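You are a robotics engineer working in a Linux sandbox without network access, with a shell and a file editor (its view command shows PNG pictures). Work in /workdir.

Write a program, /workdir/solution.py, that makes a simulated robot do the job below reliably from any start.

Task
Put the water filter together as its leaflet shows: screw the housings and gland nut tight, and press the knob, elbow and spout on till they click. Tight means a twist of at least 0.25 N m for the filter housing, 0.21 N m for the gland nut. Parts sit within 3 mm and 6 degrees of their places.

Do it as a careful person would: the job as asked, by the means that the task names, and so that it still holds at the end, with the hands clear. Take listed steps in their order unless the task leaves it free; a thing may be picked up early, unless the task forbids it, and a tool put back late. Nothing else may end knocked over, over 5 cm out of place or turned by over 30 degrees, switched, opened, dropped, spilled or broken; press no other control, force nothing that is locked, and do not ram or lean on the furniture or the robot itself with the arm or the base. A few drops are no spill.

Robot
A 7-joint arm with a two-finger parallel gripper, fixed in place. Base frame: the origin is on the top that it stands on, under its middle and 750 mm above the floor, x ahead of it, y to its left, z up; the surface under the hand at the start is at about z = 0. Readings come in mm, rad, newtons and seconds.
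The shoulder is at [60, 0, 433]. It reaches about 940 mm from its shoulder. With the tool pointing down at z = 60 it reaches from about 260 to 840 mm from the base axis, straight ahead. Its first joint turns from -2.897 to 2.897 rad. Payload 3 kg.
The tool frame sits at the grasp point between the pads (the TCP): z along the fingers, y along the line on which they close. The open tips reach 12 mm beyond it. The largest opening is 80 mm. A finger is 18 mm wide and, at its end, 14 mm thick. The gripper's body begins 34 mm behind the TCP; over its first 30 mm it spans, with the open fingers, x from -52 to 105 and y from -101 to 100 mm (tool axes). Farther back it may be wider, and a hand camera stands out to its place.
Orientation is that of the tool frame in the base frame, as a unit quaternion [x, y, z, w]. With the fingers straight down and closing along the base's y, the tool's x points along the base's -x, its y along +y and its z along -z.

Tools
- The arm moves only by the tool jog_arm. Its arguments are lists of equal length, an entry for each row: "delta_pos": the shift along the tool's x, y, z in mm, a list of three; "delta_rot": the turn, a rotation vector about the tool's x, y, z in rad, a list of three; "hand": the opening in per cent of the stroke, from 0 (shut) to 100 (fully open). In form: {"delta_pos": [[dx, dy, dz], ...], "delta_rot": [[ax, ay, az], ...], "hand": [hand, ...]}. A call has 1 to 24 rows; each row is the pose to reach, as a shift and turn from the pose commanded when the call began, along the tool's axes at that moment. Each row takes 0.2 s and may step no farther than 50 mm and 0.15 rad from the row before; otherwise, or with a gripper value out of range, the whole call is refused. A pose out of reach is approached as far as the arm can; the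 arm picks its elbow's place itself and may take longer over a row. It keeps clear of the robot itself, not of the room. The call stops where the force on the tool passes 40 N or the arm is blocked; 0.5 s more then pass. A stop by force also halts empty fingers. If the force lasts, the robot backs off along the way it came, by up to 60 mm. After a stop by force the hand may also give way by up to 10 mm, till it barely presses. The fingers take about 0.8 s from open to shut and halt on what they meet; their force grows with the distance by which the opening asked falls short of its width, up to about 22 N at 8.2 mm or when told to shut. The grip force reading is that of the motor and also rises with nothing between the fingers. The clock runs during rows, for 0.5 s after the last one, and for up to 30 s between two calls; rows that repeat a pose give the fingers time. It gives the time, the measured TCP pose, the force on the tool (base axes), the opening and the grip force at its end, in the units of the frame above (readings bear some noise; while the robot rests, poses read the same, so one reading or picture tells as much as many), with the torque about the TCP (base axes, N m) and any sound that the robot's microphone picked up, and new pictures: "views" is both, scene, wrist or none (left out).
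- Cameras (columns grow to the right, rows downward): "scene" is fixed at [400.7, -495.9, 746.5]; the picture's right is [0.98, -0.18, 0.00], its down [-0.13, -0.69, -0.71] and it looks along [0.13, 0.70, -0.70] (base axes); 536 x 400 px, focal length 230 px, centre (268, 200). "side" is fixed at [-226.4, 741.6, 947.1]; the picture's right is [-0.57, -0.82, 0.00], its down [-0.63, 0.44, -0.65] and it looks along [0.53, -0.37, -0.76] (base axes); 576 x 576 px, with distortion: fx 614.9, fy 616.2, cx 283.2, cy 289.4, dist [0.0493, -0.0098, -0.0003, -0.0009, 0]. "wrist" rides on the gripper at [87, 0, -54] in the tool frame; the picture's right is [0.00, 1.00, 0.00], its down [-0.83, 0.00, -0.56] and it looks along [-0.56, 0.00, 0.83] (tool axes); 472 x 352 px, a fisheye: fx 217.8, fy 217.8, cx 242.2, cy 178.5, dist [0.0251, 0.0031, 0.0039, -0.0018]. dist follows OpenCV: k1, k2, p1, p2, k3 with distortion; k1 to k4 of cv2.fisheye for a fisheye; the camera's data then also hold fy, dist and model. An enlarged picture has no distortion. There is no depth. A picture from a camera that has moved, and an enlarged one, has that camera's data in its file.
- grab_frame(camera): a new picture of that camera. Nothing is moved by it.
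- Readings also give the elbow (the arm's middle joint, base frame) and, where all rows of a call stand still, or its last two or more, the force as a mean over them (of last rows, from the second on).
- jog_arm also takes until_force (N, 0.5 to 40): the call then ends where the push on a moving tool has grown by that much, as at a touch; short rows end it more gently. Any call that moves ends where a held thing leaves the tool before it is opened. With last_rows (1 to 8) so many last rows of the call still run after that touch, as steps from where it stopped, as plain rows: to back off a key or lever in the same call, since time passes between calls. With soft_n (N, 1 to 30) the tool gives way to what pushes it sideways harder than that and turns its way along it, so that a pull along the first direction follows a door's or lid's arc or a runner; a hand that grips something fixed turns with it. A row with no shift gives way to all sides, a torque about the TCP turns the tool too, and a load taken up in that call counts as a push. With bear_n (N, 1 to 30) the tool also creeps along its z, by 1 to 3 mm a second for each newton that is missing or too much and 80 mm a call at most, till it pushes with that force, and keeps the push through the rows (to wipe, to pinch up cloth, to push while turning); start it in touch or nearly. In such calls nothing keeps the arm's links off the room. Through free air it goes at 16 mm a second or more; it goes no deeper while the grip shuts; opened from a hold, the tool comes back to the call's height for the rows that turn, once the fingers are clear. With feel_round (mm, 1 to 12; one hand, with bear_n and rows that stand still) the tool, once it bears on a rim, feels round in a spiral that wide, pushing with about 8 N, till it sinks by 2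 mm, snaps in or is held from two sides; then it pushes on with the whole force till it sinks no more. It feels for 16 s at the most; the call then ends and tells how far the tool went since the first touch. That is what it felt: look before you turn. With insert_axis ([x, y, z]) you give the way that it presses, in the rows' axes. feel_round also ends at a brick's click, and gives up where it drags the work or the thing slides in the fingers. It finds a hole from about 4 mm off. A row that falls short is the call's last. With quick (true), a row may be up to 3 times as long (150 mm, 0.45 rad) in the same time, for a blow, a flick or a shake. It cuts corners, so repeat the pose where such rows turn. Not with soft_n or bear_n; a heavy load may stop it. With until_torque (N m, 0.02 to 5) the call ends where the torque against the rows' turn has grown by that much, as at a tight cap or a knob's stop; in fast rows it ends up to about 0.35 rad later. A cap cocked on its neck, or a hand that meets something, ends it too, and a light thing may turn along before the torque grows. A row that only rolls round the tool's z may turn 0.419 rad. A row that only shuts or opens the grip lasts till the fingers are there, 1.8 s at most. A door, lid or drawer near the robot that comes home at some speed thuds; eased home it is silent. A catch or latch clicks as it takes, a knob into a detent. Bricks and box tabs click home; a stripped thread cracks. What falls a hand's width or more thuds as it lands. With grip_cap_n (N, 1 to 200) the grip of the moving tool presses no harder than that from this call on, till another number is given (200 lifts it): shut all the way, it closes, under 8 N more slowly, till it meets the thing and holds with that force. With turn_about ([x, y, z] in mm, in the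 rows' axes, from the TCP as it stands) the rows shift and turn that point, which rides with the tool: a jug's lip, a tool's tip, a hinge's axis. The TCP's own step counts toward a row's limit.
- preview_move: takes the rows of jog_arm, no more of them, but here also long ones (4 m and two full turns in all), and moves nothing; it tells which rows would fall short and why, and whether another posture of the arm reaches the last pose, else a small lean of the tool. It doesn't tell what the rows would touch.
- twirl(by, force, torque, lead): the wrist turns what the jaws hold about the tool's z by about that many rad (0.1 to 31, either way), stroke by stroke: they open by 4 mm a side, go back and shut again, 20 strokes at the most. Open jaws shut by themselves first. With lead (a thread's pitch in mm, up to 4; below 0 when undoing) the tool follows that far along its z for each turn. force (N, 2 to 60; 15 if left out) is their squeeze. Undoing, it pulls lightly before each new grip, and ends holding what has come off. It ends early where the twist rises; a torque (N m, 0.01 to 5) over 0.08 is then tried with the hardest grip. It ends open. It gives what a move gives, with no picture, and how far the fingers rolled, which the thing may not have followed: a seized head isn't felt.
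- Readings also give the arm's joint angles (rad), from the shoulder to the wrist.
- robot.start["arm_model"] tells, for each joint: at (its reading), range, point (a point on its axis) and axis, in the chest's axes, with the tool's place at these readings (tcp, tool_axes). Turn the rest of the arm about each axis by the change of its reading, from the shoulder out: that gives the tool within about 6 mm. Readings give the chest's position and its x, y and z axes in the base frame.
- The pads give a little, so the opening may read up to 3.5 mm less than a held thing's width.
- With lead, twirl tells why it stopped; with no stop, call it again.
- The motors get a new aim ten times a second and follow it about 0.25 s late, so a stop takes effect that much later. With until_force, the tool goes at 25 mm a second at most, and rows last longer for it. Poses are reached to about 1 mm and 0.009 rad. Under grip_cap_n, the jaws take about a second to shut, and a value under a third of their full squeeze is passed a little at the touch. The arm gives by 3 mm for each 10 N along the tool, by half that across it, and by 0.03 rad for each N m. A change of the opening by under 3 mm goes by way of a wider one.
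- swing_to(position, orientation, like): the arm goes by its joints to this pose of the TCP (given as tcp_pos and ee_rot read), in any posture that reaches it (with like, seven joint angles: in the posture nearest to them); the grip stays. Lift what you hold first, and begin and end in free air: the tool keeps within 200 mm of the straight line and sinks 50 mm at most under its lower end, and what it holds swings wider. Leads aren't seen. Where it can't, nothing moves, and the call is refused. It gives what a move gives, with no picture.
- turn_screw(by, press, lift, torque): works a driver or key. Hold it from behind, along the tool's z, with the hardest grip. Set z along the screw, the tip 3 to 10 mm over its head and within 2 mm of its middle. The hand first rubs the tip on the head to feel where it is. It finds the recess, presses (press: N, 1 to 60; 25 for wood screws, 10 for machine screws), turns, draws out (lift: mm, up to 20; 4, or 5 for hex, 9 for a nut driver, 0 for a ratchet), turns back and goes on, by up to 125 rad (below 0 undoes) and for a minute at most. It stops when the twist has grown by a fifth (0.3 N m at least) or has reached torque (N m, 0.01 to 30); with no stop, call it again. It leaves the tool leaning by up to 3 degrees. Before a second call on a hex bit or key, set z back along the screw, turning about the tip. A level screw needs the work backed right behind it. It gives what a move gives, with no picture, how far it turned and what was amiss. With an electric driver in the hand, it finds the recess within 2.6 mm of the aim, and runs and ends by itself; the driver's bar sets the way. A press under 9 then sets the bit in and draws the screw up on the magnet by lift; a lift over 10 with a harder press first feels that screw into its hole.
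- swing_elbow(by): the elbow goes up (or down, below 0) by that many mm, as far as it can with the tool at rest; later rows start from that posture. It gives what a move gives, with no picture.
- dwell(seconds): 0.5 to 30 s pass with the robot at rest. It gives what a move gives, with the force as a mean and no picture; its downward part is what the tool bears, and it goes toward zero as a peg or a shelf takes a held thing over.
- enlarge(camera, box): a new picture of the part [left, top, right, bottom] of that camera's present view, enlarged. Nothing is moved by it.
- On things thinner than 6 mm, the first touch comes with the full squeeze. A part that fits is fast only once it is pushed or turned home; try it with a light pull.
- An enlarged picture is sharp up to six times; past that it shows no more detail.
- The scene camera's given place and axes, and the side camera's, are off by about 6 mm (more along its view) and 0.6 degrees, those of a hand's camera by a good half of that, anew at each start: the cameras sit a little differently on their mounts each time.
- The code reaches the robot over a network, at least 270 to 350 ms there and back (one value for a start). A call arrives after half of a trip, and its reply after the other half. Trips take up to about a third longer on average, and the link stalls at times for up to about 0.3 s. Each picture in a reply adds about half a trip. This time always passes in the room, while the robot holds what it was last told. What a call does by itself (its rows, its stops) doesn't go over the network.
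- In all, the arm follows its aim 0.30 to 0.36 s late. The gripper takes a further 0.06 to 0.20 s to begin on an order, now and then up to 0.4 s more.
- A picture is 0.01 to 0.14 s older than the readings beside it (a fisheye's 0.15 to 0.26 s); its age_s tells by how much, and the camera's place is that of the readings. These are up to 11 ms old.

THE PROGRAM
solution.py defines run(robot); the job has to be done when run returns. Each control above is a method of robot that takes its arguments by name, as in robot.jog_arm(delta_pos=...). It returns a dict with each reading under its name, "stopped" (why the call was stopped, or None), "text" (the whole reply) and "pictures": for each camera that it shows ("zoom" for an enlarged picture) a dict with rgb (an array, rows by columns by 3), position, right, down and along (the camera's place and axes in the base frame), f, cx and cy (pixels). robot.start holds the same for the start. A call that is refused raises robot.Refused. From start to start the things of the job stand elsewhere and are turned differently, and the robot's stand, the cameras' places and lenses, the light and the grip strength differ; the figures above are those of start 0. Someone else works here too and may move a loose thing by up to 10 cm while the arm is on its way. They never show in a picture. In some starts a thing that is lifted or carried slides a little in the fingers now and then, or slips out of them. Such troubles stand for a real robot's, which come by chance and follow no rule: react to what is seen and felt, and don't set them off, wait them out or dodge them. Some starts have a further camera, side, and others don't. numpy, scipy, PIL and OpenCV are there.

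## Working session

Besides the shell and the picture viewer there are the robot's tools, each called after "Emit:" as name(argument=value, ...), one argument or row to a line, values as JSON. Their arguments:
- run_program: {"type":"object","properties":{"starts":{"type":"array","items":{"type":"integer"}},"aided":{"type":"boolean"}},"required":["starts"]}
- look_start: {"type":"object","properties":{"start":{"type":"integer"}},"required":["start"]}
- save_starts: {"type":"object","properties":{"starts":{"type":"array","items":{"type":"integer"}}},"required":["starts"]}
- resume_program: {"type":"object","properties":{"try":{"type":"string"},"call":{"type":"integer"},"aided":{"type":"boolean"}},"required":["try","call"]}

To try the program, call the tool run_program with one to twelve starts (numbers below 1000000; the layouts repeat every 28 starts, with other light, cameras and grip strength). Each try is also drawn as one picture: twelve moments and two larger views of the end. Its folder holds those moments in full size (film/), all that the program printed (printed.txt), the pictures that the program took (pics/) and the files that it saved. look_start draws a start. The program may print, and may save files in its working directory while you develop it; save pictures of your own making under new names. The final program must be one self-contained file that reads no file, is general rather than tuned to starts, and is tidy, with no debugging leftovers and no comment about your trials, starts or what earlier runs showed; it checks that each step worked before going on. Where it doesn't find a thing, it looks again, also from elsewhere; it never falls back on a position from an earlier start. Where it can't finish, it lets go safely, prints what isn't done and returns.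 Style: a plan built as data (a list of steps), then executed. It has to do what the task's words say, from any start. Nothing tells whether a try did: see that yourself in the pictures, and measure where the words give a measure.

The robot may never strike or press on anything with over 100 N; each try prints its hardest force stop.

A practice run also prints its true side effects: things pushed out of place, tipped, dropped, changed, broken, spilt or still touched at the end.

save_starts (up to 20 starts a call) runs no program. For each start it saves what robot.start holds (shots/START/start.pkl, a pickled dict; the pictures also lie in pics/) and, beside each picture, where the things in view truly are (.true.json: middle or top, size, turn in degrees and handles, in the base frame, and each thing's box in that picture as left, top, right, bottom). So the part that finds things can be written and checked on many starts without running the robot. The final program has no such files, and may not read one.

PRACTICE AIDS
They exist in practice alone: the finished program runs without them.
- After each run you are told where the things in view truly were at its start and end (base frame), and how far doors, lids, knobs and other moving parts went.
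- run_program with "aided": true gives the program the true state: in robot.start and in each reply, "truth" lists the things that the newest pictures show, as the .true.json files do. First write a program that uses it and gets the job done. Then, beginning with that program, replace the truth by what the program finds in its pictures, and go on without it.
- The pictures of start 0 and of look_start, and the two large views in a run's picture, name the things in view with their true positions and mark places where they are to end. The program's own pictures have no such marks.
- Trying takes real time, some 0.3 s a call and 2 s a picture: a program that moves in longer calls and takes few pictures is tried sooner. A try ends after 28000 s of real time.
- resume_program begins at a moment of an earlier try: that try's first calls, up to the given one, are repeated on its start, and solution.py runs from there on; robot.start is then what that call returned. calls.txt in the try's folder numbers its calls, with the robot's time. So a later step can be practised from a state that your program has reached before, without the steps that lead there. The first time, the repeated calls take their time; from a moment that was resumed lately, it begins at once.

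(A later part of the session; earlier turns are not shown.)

```bash
cd /workdir && ls && wc -l src/* dev/* && cat build.sh lg.sh calls.sh last.sh
```

```text
build.sh
calls.sh
dev
last.sh
lg.sh
mont.py
out.txt
pics
runs
shots
solution.py
src
start0
tmp
   176 src/10_geometry.py
   137 src/20_kinematics.py
    71 src/25_outline.py
   171 src/30_parts.py
    68 src/40_arm.py
   199 src/45_vision.py
    97 src/47_room.py
   148 src/50_planner.py
   146 src/60_scout.py
   104 src/70_grips.py
   276 src/80_fitter.py
    78 src/90_plan.py
    72 dev/core.py
    19 dev/d1.py
    63 dev/data.py
    30 dev/e1.py
    71 dev/full.py
    64 dev/kin.py
    13 dev/layouts.py
    33 dev/logproxy.py
    19 dev/map.py
    72 dev/meas.py
     4 dev/sub.py
    39 dev/survey.py
     8 dev/x1.py
    14 dev/x2.py
    14 dev/x3.py
    45 dev/xhead.py
  2251 total
#!/bin/bash
# build.sh            -> final solution.py
# build.sh dev/a.py.. -> src + logging proxy + given dev files
cd /workdir
if [ $# -eq 0 ]; then cat src/[0-9]*.py > solution.py; else cat src/[0-9]*.py dev/logproxy.py "$@" > solution.py; fi
cp solution.py tmp/s.py
python3 -c "import sys; sys.path.insert(0,'tmp'); import s" && wc -l solution.py
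#!/bin/bash
# lg.sh RUN START [from-regex] [to-regex] ; A=1 shows the calls too
f=$(ls -d /workdir/runs/*$1_start$2)/out.txt
sed -n "/${3:-.}/,/${4:-ZZZZ}/p" $f | if [ -z "$A" ]; then grep -v '^  '; else cat; fi | sed 's/filter //;s/seal //;s/cartridge/cart/;s/valve //;s/swivel //;s/inlet //;s/gland //;s/, /,/g;s/until_//;s/r=0,0,0 //;s/-0,/0,/g' | cut -c1-${W:-190}
#!/bin/bash
# calls.sh RUN START FROM TO : log lines between two call numbers (Q=1 keeps joints)
f=$(ls -d /workdir/runs/*$1_start$2)/out.txt
awk -v a=$3 -v b=$4 '/^  #/{n=substr($1,2)+0} n>=a&&n<=b' $f | sed 's/filter //;s/seal //;s/cartridge/cart/;s/valve //;s/swivel //;s/inlet //;s/gland //;s/, /,/g;s/until_//;s/-0,/0,/g;s/r=0,0,-\?0 //;s/jog_a //' | if [ -z "$Q" ]; then sed 's/ q [-0-9.,]*//'; else cat; fi | cut -c1-${W:-200}
#!/bin/bash
# print out.txt of the newest run (or given run number)
if [ -n "$1" ]; then d=$(ls -d /workdir/runs/$1*); else d=$(ls -d /workdir/runs/* | tail -1); fi
cat $d/out.txt | cut -c1-${W:-400}
```

```bash
cd /workdir && cat src/80_fitter* src/90_plan*
```

```text
# ---------------------------------------------------------------- handling the parts

IN_THE_FINGERS = (3, 0.7, 4, 0.006, 0.15, 0.006)      # how a part may sit askew, in the tool's axes
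NEW_GRIP, AWKWARD = 10.0, 20.0      # what it costs to set a part down on the way, and from which cost on that is weighed


@dataclass
class Thread:
    """A screw joint, and the holds and stroke angles with which it can be turned."""
    length: float
    pitch: float
    tight: float          # N m
    holds: list
    spans: tuple


class Fitter:
    """Takes parts up and puts them on. `grip` is the tool's pose in the frame of the part that it holds."""

    def __init__(self, robot, parts):
        self.arm, self.room = Arm(robot), Room(parts)
        self.scout = Scout(self.arm, self.room)
        self.held = self.grip = self.width = None

    def goal(self, part, seat):
        carrier = getattr(self.room, seat.on)
        return Goal(up(seat.let_go, carrier.pose @ seat.pose @ part.kind.spins), seat)

    def on_the_table(self, part, rests):
        """The part in any of the resting poses, at the clearest of the places where parts have stood."""
        spots = np.array(self.room.spots + [part.middle * (1, 1, 0)])
        space = gaps(spots[:, None] + 30 * Z, np.zeros(1), self.room.in_sight(part), 150)[:, :-1].min(-1)
        spots = spots[np.argsort(np.abs(np.linalg.norm(spots - SHOULDER * (1, 1, 0), axis=-1) - 450) / 4 - space)[:3]]
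        centred = shift(-apply(rests, part.kind.middle) * (1, 1, 0)) @ rests
        return Goal((shift(spots)[:, None] @ centred).reshape(-1, 4, 4), ON_THE_TABLE)

    def upright(self, part):
        """Where the part can be stood upright."""
        if part.kind in STANDS:
            return Goal(self.room.board.pose @ STANDS[part.kind].pose @ headings(24), STANDS[part.kind])
        return self.on_the_table(part, headings(12))

    def lying(self, part):
        rests = part.kind.rests[part.kind.rests[:, 2, 2] < 0.5]
        return self.on_the_table(part, rests @ turn(Z, part.kind.symmetric * math.pi / 2))

    def prepare(self, part, seat):
        """How to take the part up, and where to: its seat, or first a place where it can be gripped better."""
        goals, solids = [self.goal(part, seat)], self.room.obstacles(part)
        choices = [choose(part, goals[0], solids, self.arm.joints)]
        for stage in [self.upright] * (1 + (part.kind in STANDS)) + [self.lying] * int(part.pose[2, 2] < 0.7):
            if any(choice and choice.cost < AWKWARD + NEW_GRIP * len(goals) for choice in choices):
                break
            rest = stage(part)
            onward = np.min([onward_costs(part, rest.poses, goal, solids) for goal in goals], axis=0)
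            goals.append(replace(rest, extra=NEW_GRIP + onward))
            choices.append(choose(part, goals[-1], solids, self.arm.joints))
        if not any(choices):
            part.score = 0.0
            raise Trouble(f"the hand cannot get at the {part.name}")
        return min(filter(None, choices), key=lambda choice: choice.cost)

    def take(self, part, seat):
        """Find the part, grip it and lift it; returns the goal that the grip was chosen for."""
        arm, scout = self.arm, self.scout
        for _ in range(6):
            scout.find(part)
            choice = self.prepare(part, seat)
            part.pose, part.on, hold = choice.pose, None, choice.hold
            arm.fingers(hold.width + ROOM_TO_OPEN)
            scout.go(choice.station.joints[-1])
            arm.jog([arm.aim])
            views = [scout.look(part.middle, 100)]
            if not scout.blind_to(part, views[0]) and not scout.confirm(part, views):
                continue
            way = part.pose @ inverse(choice.pose) @ choice.station.poses
            if apart(way[0], choice.station.poses[0], 40) > 5:
                continue
            if arm.line(way[-1]) and self.reach(way[0]):
                views.append(scout.look(part.middle, 20 + part.kind.size))
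                in_place = scout.blind_to(part, views[1]) or scout.confirm(part, views)
                if in_place and apart(part.pose @ hold.tool, way[0], 20) < 3 and self.close_on(part, hold):
                    if self.move(stride(arm.aim, way[1], 5), until_force=12) and self.move(stride(way[1], way[-1], 15)):
                        return choice.goal
            self.held, part.score = None, 0.0
            arm.fingers(hold.width + ROOM_TO_OPEN)
            arm.line(way[-1], 12)
        raise Trouble(f"the {part.name} could not be gripped")

    def reach(self, tool):
        """Bring the open fingers down round a part; it will do if their tips touch just short of the pose."""
        arm = self.arm
        return arm.line(tool, 5, until_force=5) or (apart(arm.pose, tool) < 3 and arm.line(up(0.6, arm.pose)))

    def close_on(self, part, hold):
        """Shut the fingers, which centre the part between them; tells whether they hold it."""
        self.arm.fingers(0)
        if not -4.5 < self.arm.gap - hold.width < 2:
            return False
        off = inverse(self.arm.pose) @ part.pose @ hold.tool
        self.grip = hold.tool @ inverse(shift(off[:3, 3] * (1, 0, 1)) @ turn(Y, rotvec(off)[1]))
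        self.held, self.width = part, hold.width
        return True

    def move(self, rows, **options):
        """Jog with a part in the fingers; tells whether all rows were run."""
        arm, part = self.arm, self.held
        done = arm.jog(rows, **options)
        part.pose = arm.pose @ inverse(self.grip)
        if "left the tool" in arm.stopped or arm.gap < self.width - 5:
            part.pose, part.score, self.held = up(-part.pose[2, 3], part.pose), 0.0, None
            raise Trouble(f"the {part.name} slipped out of the fingers")
        return done

    def carry(self, goal):
        """Bring the held part over one of the goal's poses, and return that pose."""
        arm, part = self.arm, self.held
        solids = self.room.obstacles(part)
        balls = np.concatenate([hand_balls(self.width), np.column_stack(
            [apply(inverse(self.grip), part.kind.balls[:, :3]), part.kind.balls[:, 3]])])
        places = workable(goal.poses @ self.grip, goal.rise, solids, self.width, goal.extra)
        best = (np.inf, None, None)
        for tried, station in enumerate(sorted(places, key=lambda s: s.cost + 1.5 * travel(s.joints[-1], arm.joints))[:24:2]):
            rows, cost = carrying(arm.joints, station, solids, balls, self.scout.rng)
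            best = min(best, (cost, rows, station), key=lambda option: option[0])
            if best[0] < station.cost + 4 + 2 * tried:
                break
        _, rows, station = best
        if station is None or not self.move(rows):
            raise Trouble(f"the {part.name} could not be carried to its place")
        return goal.poses[station.index]

    def sight(self, pose, seat):
        """From just above, see where the seat is and whether the part has slid in the fingers; returns the part's goal."""
        arm, room, part = self.arm, self.room, self.held
        hover = up(seat.entry - seat.let_go + 14, pose @ self.grip)
        self.move(stride(arm.aim, hover, 12) + [hover])
        view, others = self.scout.look(part.pose[:3, 3], 150), room.in_sight(part)
        seen = fit(part.kind, part.pose, [view], others, IN_THE_FINGERS, 8, arm.pose)
        seen = fit(part.kind, seen, [view], others, IN_THE_FINGERS, 3, arm.pose)
        gain = score(part.kind, seen, [view], others) - score(part.kind, part.pose, [view], others)
        if gain > 0 and apart(seen, part.pose, 15) > 2.5:
            part.pose, self.grip = seen, inverse(seen) @ arm.pose
        if seat.on:
            carrier = getattr(room, seat.on)
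            pose = inverse(carrier.pose) @ pose
            room.locate(carrier, [view])
            pose = carrier.pose @ pose
        return pose

    def lower(self, pose, seat):
        """Lower the held part to a pose, feeling for the way in if it stays on a rim; tells whether it is there."""
        arm, tool = self.arm, pose @ self.grip
        end = up(-1 if seat.let_go else -3, tool)
        self.move(stride(arm.aim, up(seat.entry - seat.let_go + 9, tool), 4))
        for force, feel in ((4, False), (8, False), (5, True), (5, True)):
            if feel:
                self.move([arm.aim], bear_n=8, feel_round=4, insert_axis=(-Z @ arm.aim[:3, :3]).tolist())
                end = up(end[2, 3] - arm.aim[2, 3], arm.aim)
            if arm.pose[2, 3] - tool[2, 3] > 2.8 and not self.clicked():
                self.move(stride(arm.aim, end, 2.5), until_force=force)
            if arm.pose[2, 3] - tool[2, 3] <= 2.8 or self.clicked():
                return True
        return False

    def click(self):
        """Press the held part down till it clicks; tells whether it has."""
        for force in (6, 10, 16, None):
            self.move([self.arm.aim])
            if self.clicked() or not force:
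                return self.clicked()
            self.move(stride(self.arm.aim, up(-2 - force / 3, self.arm.aim), 1), until_force=force)

    def clicked(self):
        latch = [sound for sound in self.arm.sounds if any(word in sound for word in ("snap", "click", "pop"))]
        return bool(latch) and "pop" not in latch[-1].split()[-1]

    def let_go(self, rise):
        self.arm.fingers(self.width + ROOM_TO_OPEN)
        self.held = None
        self.arm.line(up(rise, self.arm.aim), 12, rest=1)

    def set_down(self, goal, clicks=False):
        """Carry the held part to the goal, put it on and let go."""
        part, seat = self.held, goal.seat
        pose = self.carry(goal)
        for _ in range(3):
            pose = self.sight(pose, seat)
            self.arm.sounds.clear()
            if self.lower(pose, seat) and (not clicks or self.click()):
                self.let_go(goal.rise)
                part.pose, part.score, part.on = pose, 1.0, getattr(self.room, seat.on, None)
                return
            self.move(stride(self.arm.aim, up(seat.entry + 6 - self.arm.aim[2, 3] + (pose @ self.grip)[2, 3], self.arm.aim), 4))
        raise Trouble(f"the {part.name} would not go on")

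    def sits(self, part, place):
        """Whether the part's pose, as last seen, is the given one."""
        ends = np.outer((0, 2), part.kind.middle)
        return np.linalg.norm(apply(part.pose, ends) - apply(place, ends), axis=-1).max() < 3

    def put_on(self, part, seat, thread=None, clicks=False):
        """Put a part on its seat; one that screws on is left at the start of its thread."""
        room, scout = self.room, self.scout
        for _ in range(6):
            goal = self.take(part, seat)
            self.set_down(goal, clicks and goal.seat is seat)
            if goal.seat is seat:
                break
        else:
            raise Trouble(f"no grip on the {part.name} suits its seat")
        part.on, view = None, scout.look(part.middle, 150)
        room.locate(room.base, [view])
        part.pose = place = up(thread.length if thread else 0, room.base.pose @ seat.pose)
        if not clicks and not (scout.confirm(part, [view]) and self.sits(part, place)):
            if not (scout.look_around(part, 35 + part.kind.size) and self.sits(part, place)):
                raise Trouble(f"the {part.name} does not sit as it should")
        part.pose, part.on = place, room.base

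    def screw_on(self, part, seat, thread):
        """Put a part on its thread unless it is there, and turn it clockwise, stroke by stroke, till it is tight."""
        arm, room = self.arm, self.room
        if part.on is not room.base:
            self.put_on(part, seat, thread)
        strokes = choose_strokes(thread, room.base.pose @ seat.pose, room.obstacles(part), arm.joints)
        if not strokes:
            raise Trouble(f"there is no room to turn the {part.name}")
        hold, station, span = strokes
        opening, start = hold.width + 9, inverse(room.base.pose @ seat.pose) @ station.poses[6]
        height, twists, turned, looked = (inverse(room.base.pose @ seat.pose) @ part.pose)[2, 3], [], 0.0, 0.0
        arm.fingers(opening)
        self.scout.go(station.joints[-1])
        if not self.reach(up(height, station.poses[6])):
            raise Trouble(f"the fingers met something beside the {part.name}")
        while not is_tight(twists, thread):
            if turned > math.tau * (thread.length / thread.pitch + 1.5):
                raise Trouble(f"the {part.name} does not get tight")
            dragged = np.linalg.norm(arm.force[:2]) > 3 and turned > looked + 1.4
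            if dragged:
                arm.fingers(opening)
                room.locate(room.base, [self.scout.look(part.middle, 90)])
                looked = turned
            begin = part.pose @ start
            rows = [arm.aim] * (not dragged) + stride(arm.aim, begin) + [begin] * 3
            arm.jog(rows, [opening] * (len(rows) - 1) + [0])
            turned += self.stroke(begin, part.pose[:3, 3], span, thread, twists)
            part.pose = up(max(height - turned * thread.pitch / math.tau, 0), room.base.pose @ seat.pose)
        part.pose = room.base.pose @ seat.pose
        arm.fingers(opening)
        arm.line(up(LIFT, arm.aim), 12, rest=1)
        room.locate(room.base, [self.scout.look(part.middle, 150)])

    def stroke(self, begin, axis, span, thread, twists):
        """Turn on from a pose; where the twist rises, in small steps with a reading after each. Returns the angle."""
        arm, angle, wary = self.arm, 0.0, 2 * (max(twists[-2:], default=0) > 0.15)
        while angle < span - 0.02 and not is_tight(twists, thread):
            end = min(angle + 0.05, span) if wary else span
            angles = np.linspace(angle, end, math.ceil((end - angle) / 0.075) + 1)[1:]
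            rows = up(-0.6 - angles * thread.pitch / math.tau, about(axis, turn(Z, -angles)) @ begin)
            if wary:
                arm.jog([rows[-1]] * 2)
            done = wary or arm.jog(rows, until_torque=thread.tight + 0.1)
            if not done and "torque" not in arm.stopped:
                return angle + 0.1
            angle = end if done else max(-rotvec(arm.aim @ inverse(begin))[2], angle)
            twists.append(arm.moment[2])
            wary = 3 if not done or twists[-1] > 0.15 else max(wary - 1, 0)
        return angle


def is_tight(twists, thread):
    """Whether the twist is well over the mark, or has stayed over it while the fingers slip."""
    firm = len(twists) >= 2 and min(twists[-2:]) > 1.8 * thread.tight
    return firm or (len(twists) >= 12 and np.median(twists[-12:]) > 1.1 * thread.tight)


# ---------------------------------------------------------------- the plan

@dataclass
class Step:
    text: str
    action: object
    part: str
    kind: Kind
    seat: Seat
    options: dict = field(default_factory=dict)


def on_base(at, foot, entry, let_go=0.0, facing=0.0):
    """A seat on the base, from the heights of the part's foot: at the end, at the first touch, and when it is let go."""
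    return Seat("base", shift(*at, foot) @ turn(Z, facing * DEG), entry - foot, max(let_go - foot, 0))


HOUSING_THREAD = Thread(9.5, 3.0, 0.25, holds(54.6, 104, (0,)), (3.0, 1.6, 0.8))
NUT_THREAD = Thread(4.4, 1.45, 0.21, holds(30.6, 12, (0, 12, 20, 28, 36)), (1.0, 0.7, 0.45, 0.25))
CARTRIDGES = [("white", "pale"), ("black", "black"), ("orange", "orange")]      # from the inlet end

PLAN = (
    [Step("lay it over its boss", Fitter.put_on, f"seal ring {k + 1}", RING, on_base(at, 32, 64, 36))
     for k, at in enumerate(BOSSES)]
    + [Step("stand it on its pin", Fitter.put_on, f"{name} cartridge", cartridge(colour), on_base(at, 48.5, 64))
       for (name, colour), at in zip(CARTRIDGES, BOSSES)]
    + [Step("screw it tight", Fitter.screw_on, f"filter housing {k + 1}", HOUSING, on_base(at, 35.8, 133.5, 45.3),
            {"thread": HOUSING_THREAD}) for k, at in enumerate(BOSSES)]
    + [Step("stand it in the valve", Fitter.put_on, "valve spindle", SPINDLE, on_base(VALVE, 32, 50.5)),
       Step("screw it tight", Fitter.screw_on, "gland nut", NUT, on_base(VALVE, 39, 76, 43.4), {"thread": NUT_THREAD}),
       Step("press it on", Fitter.put_on, "valve knob", KNOB, on_base(VALVE, 64, 76), {"clicks": True}),
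       Step("press it in", Fitter.put_on, "inlet elbow", ELBOW, on_base(INLET, 32, 48, facing=180), {"clicks": True}),
       Step("press it in", Fitter.put_on, "swivel spout", SPOUT, on_base(OUTLET, 32, 50.5, facing=-90), {"clicks": True})])
TRIES = 4


def free_the_hand(fitter):
    """Set down what is held, and lift the hand clear."""
    arm = fitter.arm
    try:
        if fitter.held:
            fitter.set_down(fitter.upright(fitter.held))
    except Trouble:
        if fitter.held:
            fitter.held.score = 0.0
            arm.line(up(-fitter.held.pose[2, 3], arm.aim), 4, until_force=4)
            fitter.let_go(LIFT)
    if arm.gap < STROKE - 2:
        arm.fingers(arm.gap + ROOM_TO_OPEN)
    arm.line(up(max(190 - arm.aim[2, 3], 0), arm.aim), 12)


def carry_out(fitter, step, part):
    for tries_left in reversed(range(TRIES)):
        try:
            return step.action(fitter, part, step.seat, **step.options)
        except (Trouble, fitter.arm.robot.Refused) as trouble:
            print(f"{step.part}: {trouble}")
            free_the_hand(fitter)
            if not tries_left:
                raise


def run(robot):
    parts = [Thing(step.part, step.kind) for step in PLAN]
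    fitter, done = Fitter(robot, parts), 0
    try:
        fitter.scout.take_stock()
        for step, part in zip(PLAN, parts):
            carry_out(fitter, step, part)
            done += 1
        free_the_hand(fitter)
    except (Trouble, robot.Refused) as trouble:
        print(f"Stopped: {trouble}")
    for step in PLAN[done:]:
        print(f"Not done: {step.part}, {step.text}")
```

```bash
cd /workdir && cat src/10_geometry.py src/30_parts.py src/40_arm.py
```

```text
"""Assemble the water filter as its leaflet shows.

Lengths are in mm and angles in rad. Poses are 4x4 matrices in the robot's base frame.
The hand camera finds the filter base, is calibrated on it, and then finds every part by
fitting the part's outline to the picture. Grips and arm postures are chosen against a
model of the room, and each part is checked by feel and by sight once it is on.
"""
import heapq
import math
from dataclasses import dataclass, field, replace

import cv2
import numpy as np
from scipy.spatial.transform import Rotation

X, Y, Z = np.eye(3)
DEG = math.pi / 180


class Trouble(Exception):
    """An action did not work; the step may be tried again."""


# ---------------------------------------------------------------- poses and solids

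def unit(v):
    v = np.asarray(v, float)
    return v / (np.linalg.norm(v, axis=-1, keepdims=True) + 1e-12)


def shift(*v):
    """A translation, given as x, y, z or as an array of vectors."""
    v = np.asarray(v[0] if len(v) == 1 else v, float)
    T = np.tile(np.eye(4), v.shape[:-1] + (1, 1))
    T[..., :3, 3] = v
    return T


def turn(axis, angle=1.0):
    """A rotation about an axis; either may be an array of them."""
    v = np.asarray(axis, float) * np.asarray(angle, float)[..., None]
    T = shift(np.zeros(v.shape))
    T[..., :3, :3] = Rotation.from_rotvec(v.reshape(-1, 3)).as_matrix().reshape(v.shape + (3,))
    return T


def inverse(T):
    out = shift(-np.einsum("...ji,...j->...i", T[..., :3, :3], T[..., :3, 3]))
    out[..., :3, :3] = np.swapaxes(T[..., :3, :3], -1, -2)
    return out


def apply(T, points):
    return np.asarray(points, float) @ np.swapaxes(T[..., :3, :3], -1, -2) + (
        T[..., None, :3, 3] if np.ndim(points) > 1 else T[..., :3, 3])


def rotvec(T):
    return Rotation.from_matrix(T[..., :3, :3]).as_rotvec()


def heading(v):
    return math.atan2(v[1], v[0])


def wrap(angle):
    return (angle + math.pi) % math.tau - math.pi


def between(u, v):
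    return math.acos(np.clip(unit(u) @ unit(v), -1, 1))


def aligning(u, v):
    """The smallest rotation that takes direction u to direction v."""
    axis = np.cross(u, v)
    if np.linalg.norm(axis) < 1e-9:
        axis = np.cross(u, X if abs(unit(u)[0]) < 0.9 else Y)
    return turn(unit(axis), between(u, v))


def about(point, rotation):
    return shift(point) @ rotation @ shift(-np.asarray(point, float))


def blend(A, B, shares):
    """Poses on the straight way from A to B."""
    shares = np.asarray(shares, float)
    T = A @ turn(rotvec(inverse(A) @ B), shares)
    T[..., :3, 3] = A[:3, 3] + shares[..., None] * (B[:3, 3] - A[:3, 3])
    return T


def apart(A, B, lever=100.0):
    """How far poses are from one another, a turn counting as at the end of a lever."""
    step = inverse(A) @ B
    return np.hypot(np.linalg.norm(step[..., :3, 3], axis=-1), lever * np.linalg.norm(rotvec(step), axis=-1))


@dataclass
class Solid:
    """A box, or a cylinder along its z, given by the pose of its middle and its half sizes."""
    pose: np.ndarray
    half: np.ndarray
    round: bool = False
    colour: str = None
    rims: bool = True
    bevel: float = 0.0

    def moved(self, T):
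        return replace(self, pose=T @ self.pose)

    def distance(self, points):
        local = np.abs((points - self.pose[:3, 3]) @ self.pose[:3, :3])
        if self.round:
            a, b = np.hypot(local[..., 0], local[..., 1]) - self.half[0], local[..., 2] - self.half[2]
            return np.hypot(np.maximum(a, 0), np.maximum(b, 0)) + np.minimum(np.maximum(a, b), 0)
        a, b, c = np.moveaxis(local - self.half, -1, 0)
        outside = np.sqrt(np.maximum(a, 0) ** 2 + np.maximum(b, 0) ** 2 + np.maximum(c, 0) ** 2)
        return outside + np.minimum(np.maximum(np.maximum(a, b), c), 0)

    def blocks(self, points, eye, shrink):
        p = (points - self.pose[:3, 3]) @ self.pose[:3, :3]
        d = (eye - points) @ self.pose[:3, :3] + 1e-9
        half = np.maximum(self.half - shrink - 0.3 * self.bevel, 1e-3)
        t0, t1 = (-half - p) / d, (half - p) / d
        enter, leave = np.minimum(t0, t1).max(-1), np.maximum(t0, t1).min(-1)
        if self.round:
            a, b = (d[..., :2] ** 2).sum(-1), (p[..., :2] * d[..., :2]).sum(-1)
            root = np.sqrt(np.maximum(b * b - a * ((p[..., :2] ** 2).sum(-1) - half[0] ** 2), 0))
            enter, leave = np.maximum(enter, (-b - root) / a), np.minimum(leave, (root - b) / a)
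        return np.maximum(enter, 0) < np.minimum(leave, 1)


def box(x, y, z, colour=None, bevel=0.0):
    low, high = np.array([x, y, z], float).T
    return Solid(shift((low + high) / 2), (high - low) / 2, False, colour, bevel=bevel)


def rod(a, b, radius, colour=None, rims=True):
    a, b = np.array(a, float), np.array(b, float)
    half = np.array([radius, radius, np.linalg.norm(b - a) / 2])
    return Solid(shift((a + b) / 2) @ aligning(Z, b - a), half, True, colour, rims)


def post(z0, z1, radius, colour=None, at=(0, 0)):
    return rod((*at, z0), (*at, z1), radius, colour)


def disc(z, radius, colour=None, at=(0, 0)):
    return post(z, z + 0.01, radius, colour, at)


def hidden(points, eye, solids, shrink=0.3):
    """Whether any of the solids stands between each point and the eye."""
    found = np.zeros(points.shape[:-1], bool)
    for solid in solids:
        if solid.half[2] > 0.1:
            found |= solid.blocks(points, eye, shrink)
    return found


def gaps(centres, radii, solids, enough=50.0):
    """The gaps (n, solids) between sets of spheres (n, k, 3) and the solids, counted up to `enough`."""
    found = np.full((len(centres), len(solids) + 1), enough)
    middle = centres.mean(1)
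    spread = (np.linalg.norm(centres - middle[:, None], axis=-1) + radii).max(-1) + enough
    for k, solid in enumerate(solids):
        near = solid.distance(middle) < spread
        if near.any():
            found[near, k] = np.minimum((solid.distance(centres[near]) - radii).min(-1), enough)
    return found


def clearance(centres, radii, solids):
    return gaps(centres, radii, solids).min(-1)


# ---------------------------------------------------------------- the kit and the room

@dataclass
class Mark:
    """A round spot of colour that a thing shows, the points at which it may be centred, and what is around it."""
    colour: str
    radius: float
    points: list
    around: str = "wood"


@dataclass
class Hold:
    """A way to hold a part: the tool's pose in the part's frame, the width held, and how awkward it is."""
    tool: np.ndarray
    width: float
    cost: float


@dataclass(eq=False)
class Kind:
    """A kind of thing, with its foot at the origin and z up, as it sits when it is on."""
    solids: list          # the room that it takes up
    shape: list           # its edges and colours
    marks: list
    rests: np.ndarray     # how it can rest on a level surface
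    holds: list = ()
    symmetric: bool = True

    def __post_init__(self):
        self.outline = Outline(self.shape)
        self.balls = np.concatenate([fill(solid) for solid in self.solids])
        centres, radii = self.balls[:, :3], self.balls[:, 3:]
        self.middle = ((centres - radii).min(0) + (centres + radii).max(0)) / 2
        self.size = (np.linalg.norm(centres - self.middle, axis=-1) + radii[:, 0]).max()
        self.spins = headings(36 if self.symmetric else 1)
        self.holds = sorted((hold for hold in self.holds if self.clears_palm(hold)), key=lambda hold: hold.cost)

    def loaded(self, riders):
        """The same with other things on it, given as (kind, pose)."""
        return replace(self, shape=self.shape + [solid.moved(pose) for kind, pose in riders for solid in kind.shape])

    def clears_palm(self, hold):
        return clearance(apply(hold.tool[None], HAND_BALLS[:, :3]), HAND_BALLS[:, 3], self.solids)[0] > 1


def holds(width, height, leans, cost=0.0, out=0.0, yaws=(0,), frame=np.eye(4)):
    """Holds that close square to the z axis of a frame of the part, and lean to either side of it (degrees).
    The TCP is `out` from the axis on the side of the lean, so that the tips clear the table under a lying part."""
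    return [Hold(frame @ shift(0, 0, height) @ turn(Z, yaw * DEG) @ shift(side * out, 0, 0) @ turn(Y, side * lean * DEG) @ DOWN,
                 width, cost + lean / 10)
            for lean in leans for side in ((1, -1) if lean else (1,)) for yaw in yaws]


def fill(solid):
    """Spheres (x, y, z, radius) that roughly fill a solid."""
    radius, _, half = solid.half
    r = min(radius, half, 9.0)
    count = 1 if radius - r < 0.5 else 12
    ring = [((radius - r) * math.cos(a), (radius - r) * math.sin(a)) for a in np.arange(count) * math.tau / count]
    centres = [(x, y, z) for x, y in ring for z in np.linspace(r - half, half - r, int((half - r) / r + 1.9))]
    return np.column_stack([apply(solid.pose, centres), np.full(len(centres), r)])


def on_axis(*heights):
    return np.outer(heights, Z)


def headings(count):
    return turn(Z, np.arange(count) * math.tau / count)


def lying(height, sides=(1,)):
    """Poses on the side, with the axis at that height, in all headings."""
    return np.concatenate([headings(20) @ shift(0, 0, height) @ turn(X, side * math.pi / 2) for side in sides])


def standing_or_lying(radius):
    return np.concatenate([headings(1), lying(radius)])


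def cartridge(colour):
    return Kind([post(0, 85, 17.7)],
                [post(81, 85, 17.7, "grey"), post(4, 81, 16.8, colour), post(0, 4, 17.7), disc(85, 5.3)],
                [Mark("grey", 17, on_axis(85, 70)), Mark(colour, 16, on_axis(25, 43))], standing_or_lying(17.7),
                holds(33.6, 68, (0, 15, 30)) + holds(33.6, 68, (45, 60), 4) + holds(33.6, 43, (90,), 4))


def spout():
    arc = [(32.4 * (1 - math.cos(a)), 0, 115.85 + 32.4 * math.sin(a)) for a in np.linspace(0, math.pi, 13)]
    line = [(0, 0, 0), *arc, (64.8, 0, 87)]
    coarse = [line[0], *arc[::3], line[-1]]
    return Kind([rod(a, b, 5.5) for a, b in zip(coarse, coarse[1:])],
                [rod(a, b, 5, "chrome" if min(a[2], b[2]) > 120 else None, False) for a, b in zip(line, line[1:])],
                [Mark("chrome", 6, arc[::3])], lying(5, (-1, 1)),
                holds(10, 125, (0, 15, 30), yaws=(0, 180), frame=shift(1.5, 0, 0)) + holds(10, 75, (50, 65), 6, 10.3, (90, 270)), symmetric=False)


def elbow():
    solids = [post(16.5, 40, 8, "grey"), post(0, 16.5, 5, "grey"), rod((0, 0, 30.5), (22.6, 0, 30.5), 7.5, "grey"),
              rod((22.6, 0, 30.5), (25, 0, 30.5), 5.9, "blue")]
    over_all, level = shift(8.5, 0, 0), turn(Y, math.pi / 2)
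    upright = holds(16, 33, (0, 15, 25, 35), yaws=(0, 180), frame=shift(2, 0, 0))
    slanting = holds(33, 32.3, (35, 45, 55), 4, 7.3, (90, 270), over_all)
    flat = [hold for width, height, cost, frame in ((33, 30.5, 0, over_all), (40, 0, 0, shift(0, 0, 20) @ level),
                                                    (10, 6, 2, np.eye(4)), (15, 18.5, 2, shift(0, 0, 30.5) @ level))
            for leans, out, more in (((90,), 5.2, 0), ((90,), 8.2, 4), ((65, 115), 7.2, 3))
            for hold in holds(width, height, leans, cost + more, out, (90, 270), frame)]
    return Kind(solids, solids, [Mark("grey", 10, [(3, 0, 28)])], lying(8, (-1, 1)), upright + slanting + flat, symmetric=False)


RING = Kind([post(0, 4, 27.5)], [post(0, 4, 27.5, "red"), disc(4, 22.5)], [Mark("red", 27, on_axis(4))], headings(1),
            holds(55, 10.7, (0,)) + holds(55, 11.3, (15,), 1) + holds(55, 12.5, (30,), 1) + holds(55, 12.6, (0,), 5))
HOUSING = Kind([post(0, 116, 27.6), post(116, 120, 24)],
               [post(105, 115.6, 27.3, "blue"), disc(120, 23.5, "blue"), post(19, 105, 26.4), post(0, 19, 27.6, "blue")],
               [Mark("blue", 27, on_axis(120, 105, 90, 75, 60, 45, 30, 15))], standing_or_lying(27.6),
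               holds(54.6, 104, (0, 15)) + holds(54.6, 106, (30, 45, 60), 4, 3) + holds(52.8, 60, (90,), 4))
SPINDLE = Kind([post(0, 18, 7), post(18, 44, 3.5)], [post(0, 18, 7, "brass"), post(18, 44, 3.5, "brass")],
               [Mark("brass", 7, on_axis(10, 18))], standing_or_lying(7),
               holds(7, 37, (0, 16, 30)) + holds(7, 38, (45, 60), 4, 8.5) + holds(14, 12, (90,), 4, 6.5))
NUT = Kind([post(0, 14, 15.5)], [disc(14, 15.3, "chrome"), post(0, 14, 15.3), disc(14, 4)],
           [Mark("chrome", 15, on_axis(13))], standing_or_lying(15.5),
           holds(30.6, 15, (0, 12, 20, 30)) + holds(30.6, 15, (42,), 2) + holds(30.6, 15, (50, 60), 4) + holds(30.6, 10, (50,), 6) + holds(30.6, 7, (90,), 4))
KNOB = Kind([post(0, 19, 14)], [post(0, 15.5, 14, "blue"), disc(19, 11.2, "blue")],
            [Mark("blue", 14, on_axis(12))], standing_or_lying(14),
            holds(28, 15.5, (0, 16, 30)) + holds(28, 12, (45, 60), 4, 1.5) + holds(28, 9, (90,), 4))
ELBOW, SPOUT = elbow(), spout()

BASE_TOP = 32.0
BOSSES = [(-100.0, 0.0), (-18.0, 0.0), (64.0, 0.0)]
INLET, VALVE, OUTLET = (-162.0, 0.0), (140.0, -26.0), (140.0, 30.0)
BASE_SOLIDS = ([post(48.5, 64, 5.3, "blue", at) for at in BOSSES]
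               + [post(32, 48, 9.75, "blue", INLET), box((-185, 185), (-55, 55), (0, BASE_TOP), "grey", 4),
                  post(32, 50.5, 10.7, "grey", VALVE), post(32, 50.5, 9.6, "grey", OUTLET)]
               + [post(32, 48.5, 22, "grey", at) for at in BOSSES])
BASE_SHAPE = ([post(48.5, 62, 5.3, "blue", at) for at in BOSSES] + BASE_SOLIDS[3:7] + [post(32, 47, 22, "grey", at) for at in BOSSES]
              + [disc(48, 5.3, at=INLET)])
BASE = Kind(BASE_SOLIDS, BASE_SHAPE, [Mark("blue", 5.3, [(*at, 56) for at in BOSSES[:2]], "grey")], headings(72), symmetric=False)

RING_STANDS, ELBOW_HOLDER, SPOUT_HOLDER = [(-80, -82), (0, -82), (80, -82)], (-60, 83), (75, 83)
BOARD_SOLIDS = [box((-115, 115), (-117.5, 117.5), (0, 10), "brown", 1), post(10, 26, 11, "brown", ELBOW_HOLDER),
                post(10, 18, 13.9, "brown", (-74, 3.5)), post(10, 44, 13, "brown", SPOUT_HOLDER)]
BOARD = Kind(BOARD_SOLIDS + [post(10, 18, 27, at=at) for at in RING_STANDS],
             BOARD_SOLIDS + [disc(26, 5.3, at=ELBOW_HOLDER)],
             [Mark("red", 27, [(*at, 22) for at in RING_STANDS[:2]])], headings(72), symmetric=False)
HOLDERS = {RING: [shift(*at, 18) for at in RING_STANDS], SPOUT: [shift(*SPOUT_HOLDER, 10) @ turn(Z, math.pi)]}
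FULL_BOARD = BOARD.loaded([(RING, pose) for pose in HOLDERS[RING]])

LEAFLET_FACE = shift(0, -96, 0) @ turn(X, -30 * DEG)
LEAFLET = Kind([box((-212, 212), (-2, 60), (0, 307)).moved(LEAFLET_FACE), box((-212, 212), (-96, 98), (0, 4))],
               [box((-210, 210), (0, 3), (0, 305), "grey").moved(LEAFLET_FACE)], [], headings(1), symmetric=False)
TABLE = box((-2000, 2000), (-2000, 2000), (-100, 0))
WALL = box((-2000, 2000), (420, 600), (0, 2000))


@dataclass(eq=False)
class Thing:
    name: str
    kind: Kind
    pose: np.ndarray = None
    score: float = 0.0    # how well the last pictures bore the pose out
    on: "Thing" = None    # what it has been put on, and moves with

    @property
    def middle(self):
        return apply(self.pose, self.kind.middle)

    def solids(self):
        return [] if self.pose is None else [solid.moved(self.pose) for solid in self.kind.solids]


# ---------------------------------------------------------------- driving the arm

class Arm:
    """The robot's controls in terms of poses. `pose` is the measured one, `aim` the commanded one."""

    def __init__(self, robot):
        self.robot, self.opening, self.sounds = robot, STROKE, []
        self.read(robot.start)

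    def listen(self, reply):
        self.sounds += [line for line in reply.get("text", "").splitlines() if line.startswith("heard")]

    def read(self, reply):
        self.listen(reply)
        self.pose = shift(reply["tcp_pos"])
        self.pose[:3, :3] = Rotation.from_quat(reply["ee_rot"]).as_matrix()
        self.aim = self.pose
        self.joints = np.array(reply["joint angles"], float)
        self.force, self.moment = np.array(reply["wrist_force"], float), np.array(reply["moment"], float)
        self.gap, self.stopped, self.text = reply["finger_gap"], reply.get("stopped") or "", reply.get("text", "")

    def jog(self, poses, openings=None, **options):
        """Pass through the poses, a row for each; tells whether all of them were run."""
        openings = np.minimum(openings or [self.opening] * len(poses), STROKE)
        for first in range(0, len(poses), 24):
            origin, hands = self.aim, openings[first:first + 24]
            rows = inverse(origin) @ np.array(poses[first:first + 24])
            shifts, turns = rows[:, :3, 3].round(1), rotvec(rows).round(3)
            batch = origin @ shift(shifts) @ turn(turns)
            self.read(self.robot.jog_arm(delta_pos=shifts.tolist(), delta_rot=turns.tolist(),
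                                         hand=(100 * hands / STROKE).tolist(), **options))
            self.opening = float(hands[-1])
            if self.stopped or "out of reach" in self.text:
                if "row's line" in self.text:
                    way = np.concatenate([blend(a, b, np.linspace(0, 1, 60)) for a, b in zip([origin, *batch], batch)])
                    self.aim = way[np.argmin(apart(way, self.pose))]
                return False
            if "bear_n" not in options:
                self.aim = batch[-1]
        return True

    def line(self, target, pace=25.0, rest=0, **options):
        """Go straight to a pose at `pace` mm a row, and rest there for some rows."""
        return self.jog(stride(self.aim, target, pace) + [target] * rest, **options)

    def fingers(self, opening):
        self.jog([self.aim], [opening])

    def swing(self, joints):
        """Go to a posture along a straight line of the joints; tells whether it got there."""
        tool = link_frames(joints)[7]
        try:
            self.read(self.robot.swing_to(position=tool[:3, 3].tolist(), like=joints.tolist(),
                                          orientation=Rotation.from_matrix(tool[:3, :3]).as_quat().tolist()))
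        except self.robot.Refused:
            return self.jog(stride(self.aim, self.pose) + list(rows_along(self.joints, [joints])))
        if not self.stopped:
            self.aim = tool
        return not self.stopped


def stride(start, goal, pace=25.0):
    """Rows on the straight way between two poses."""
    step = inverse(start) @ goal
    count = math.ceil(max(np.linalg.norm(step[:3, 3]) / pace, np.linalg.norm(rotvec(step)) / 0.12, 1))
    return list(blend(start, goal, np.arange(1, count + 1) / count))
```

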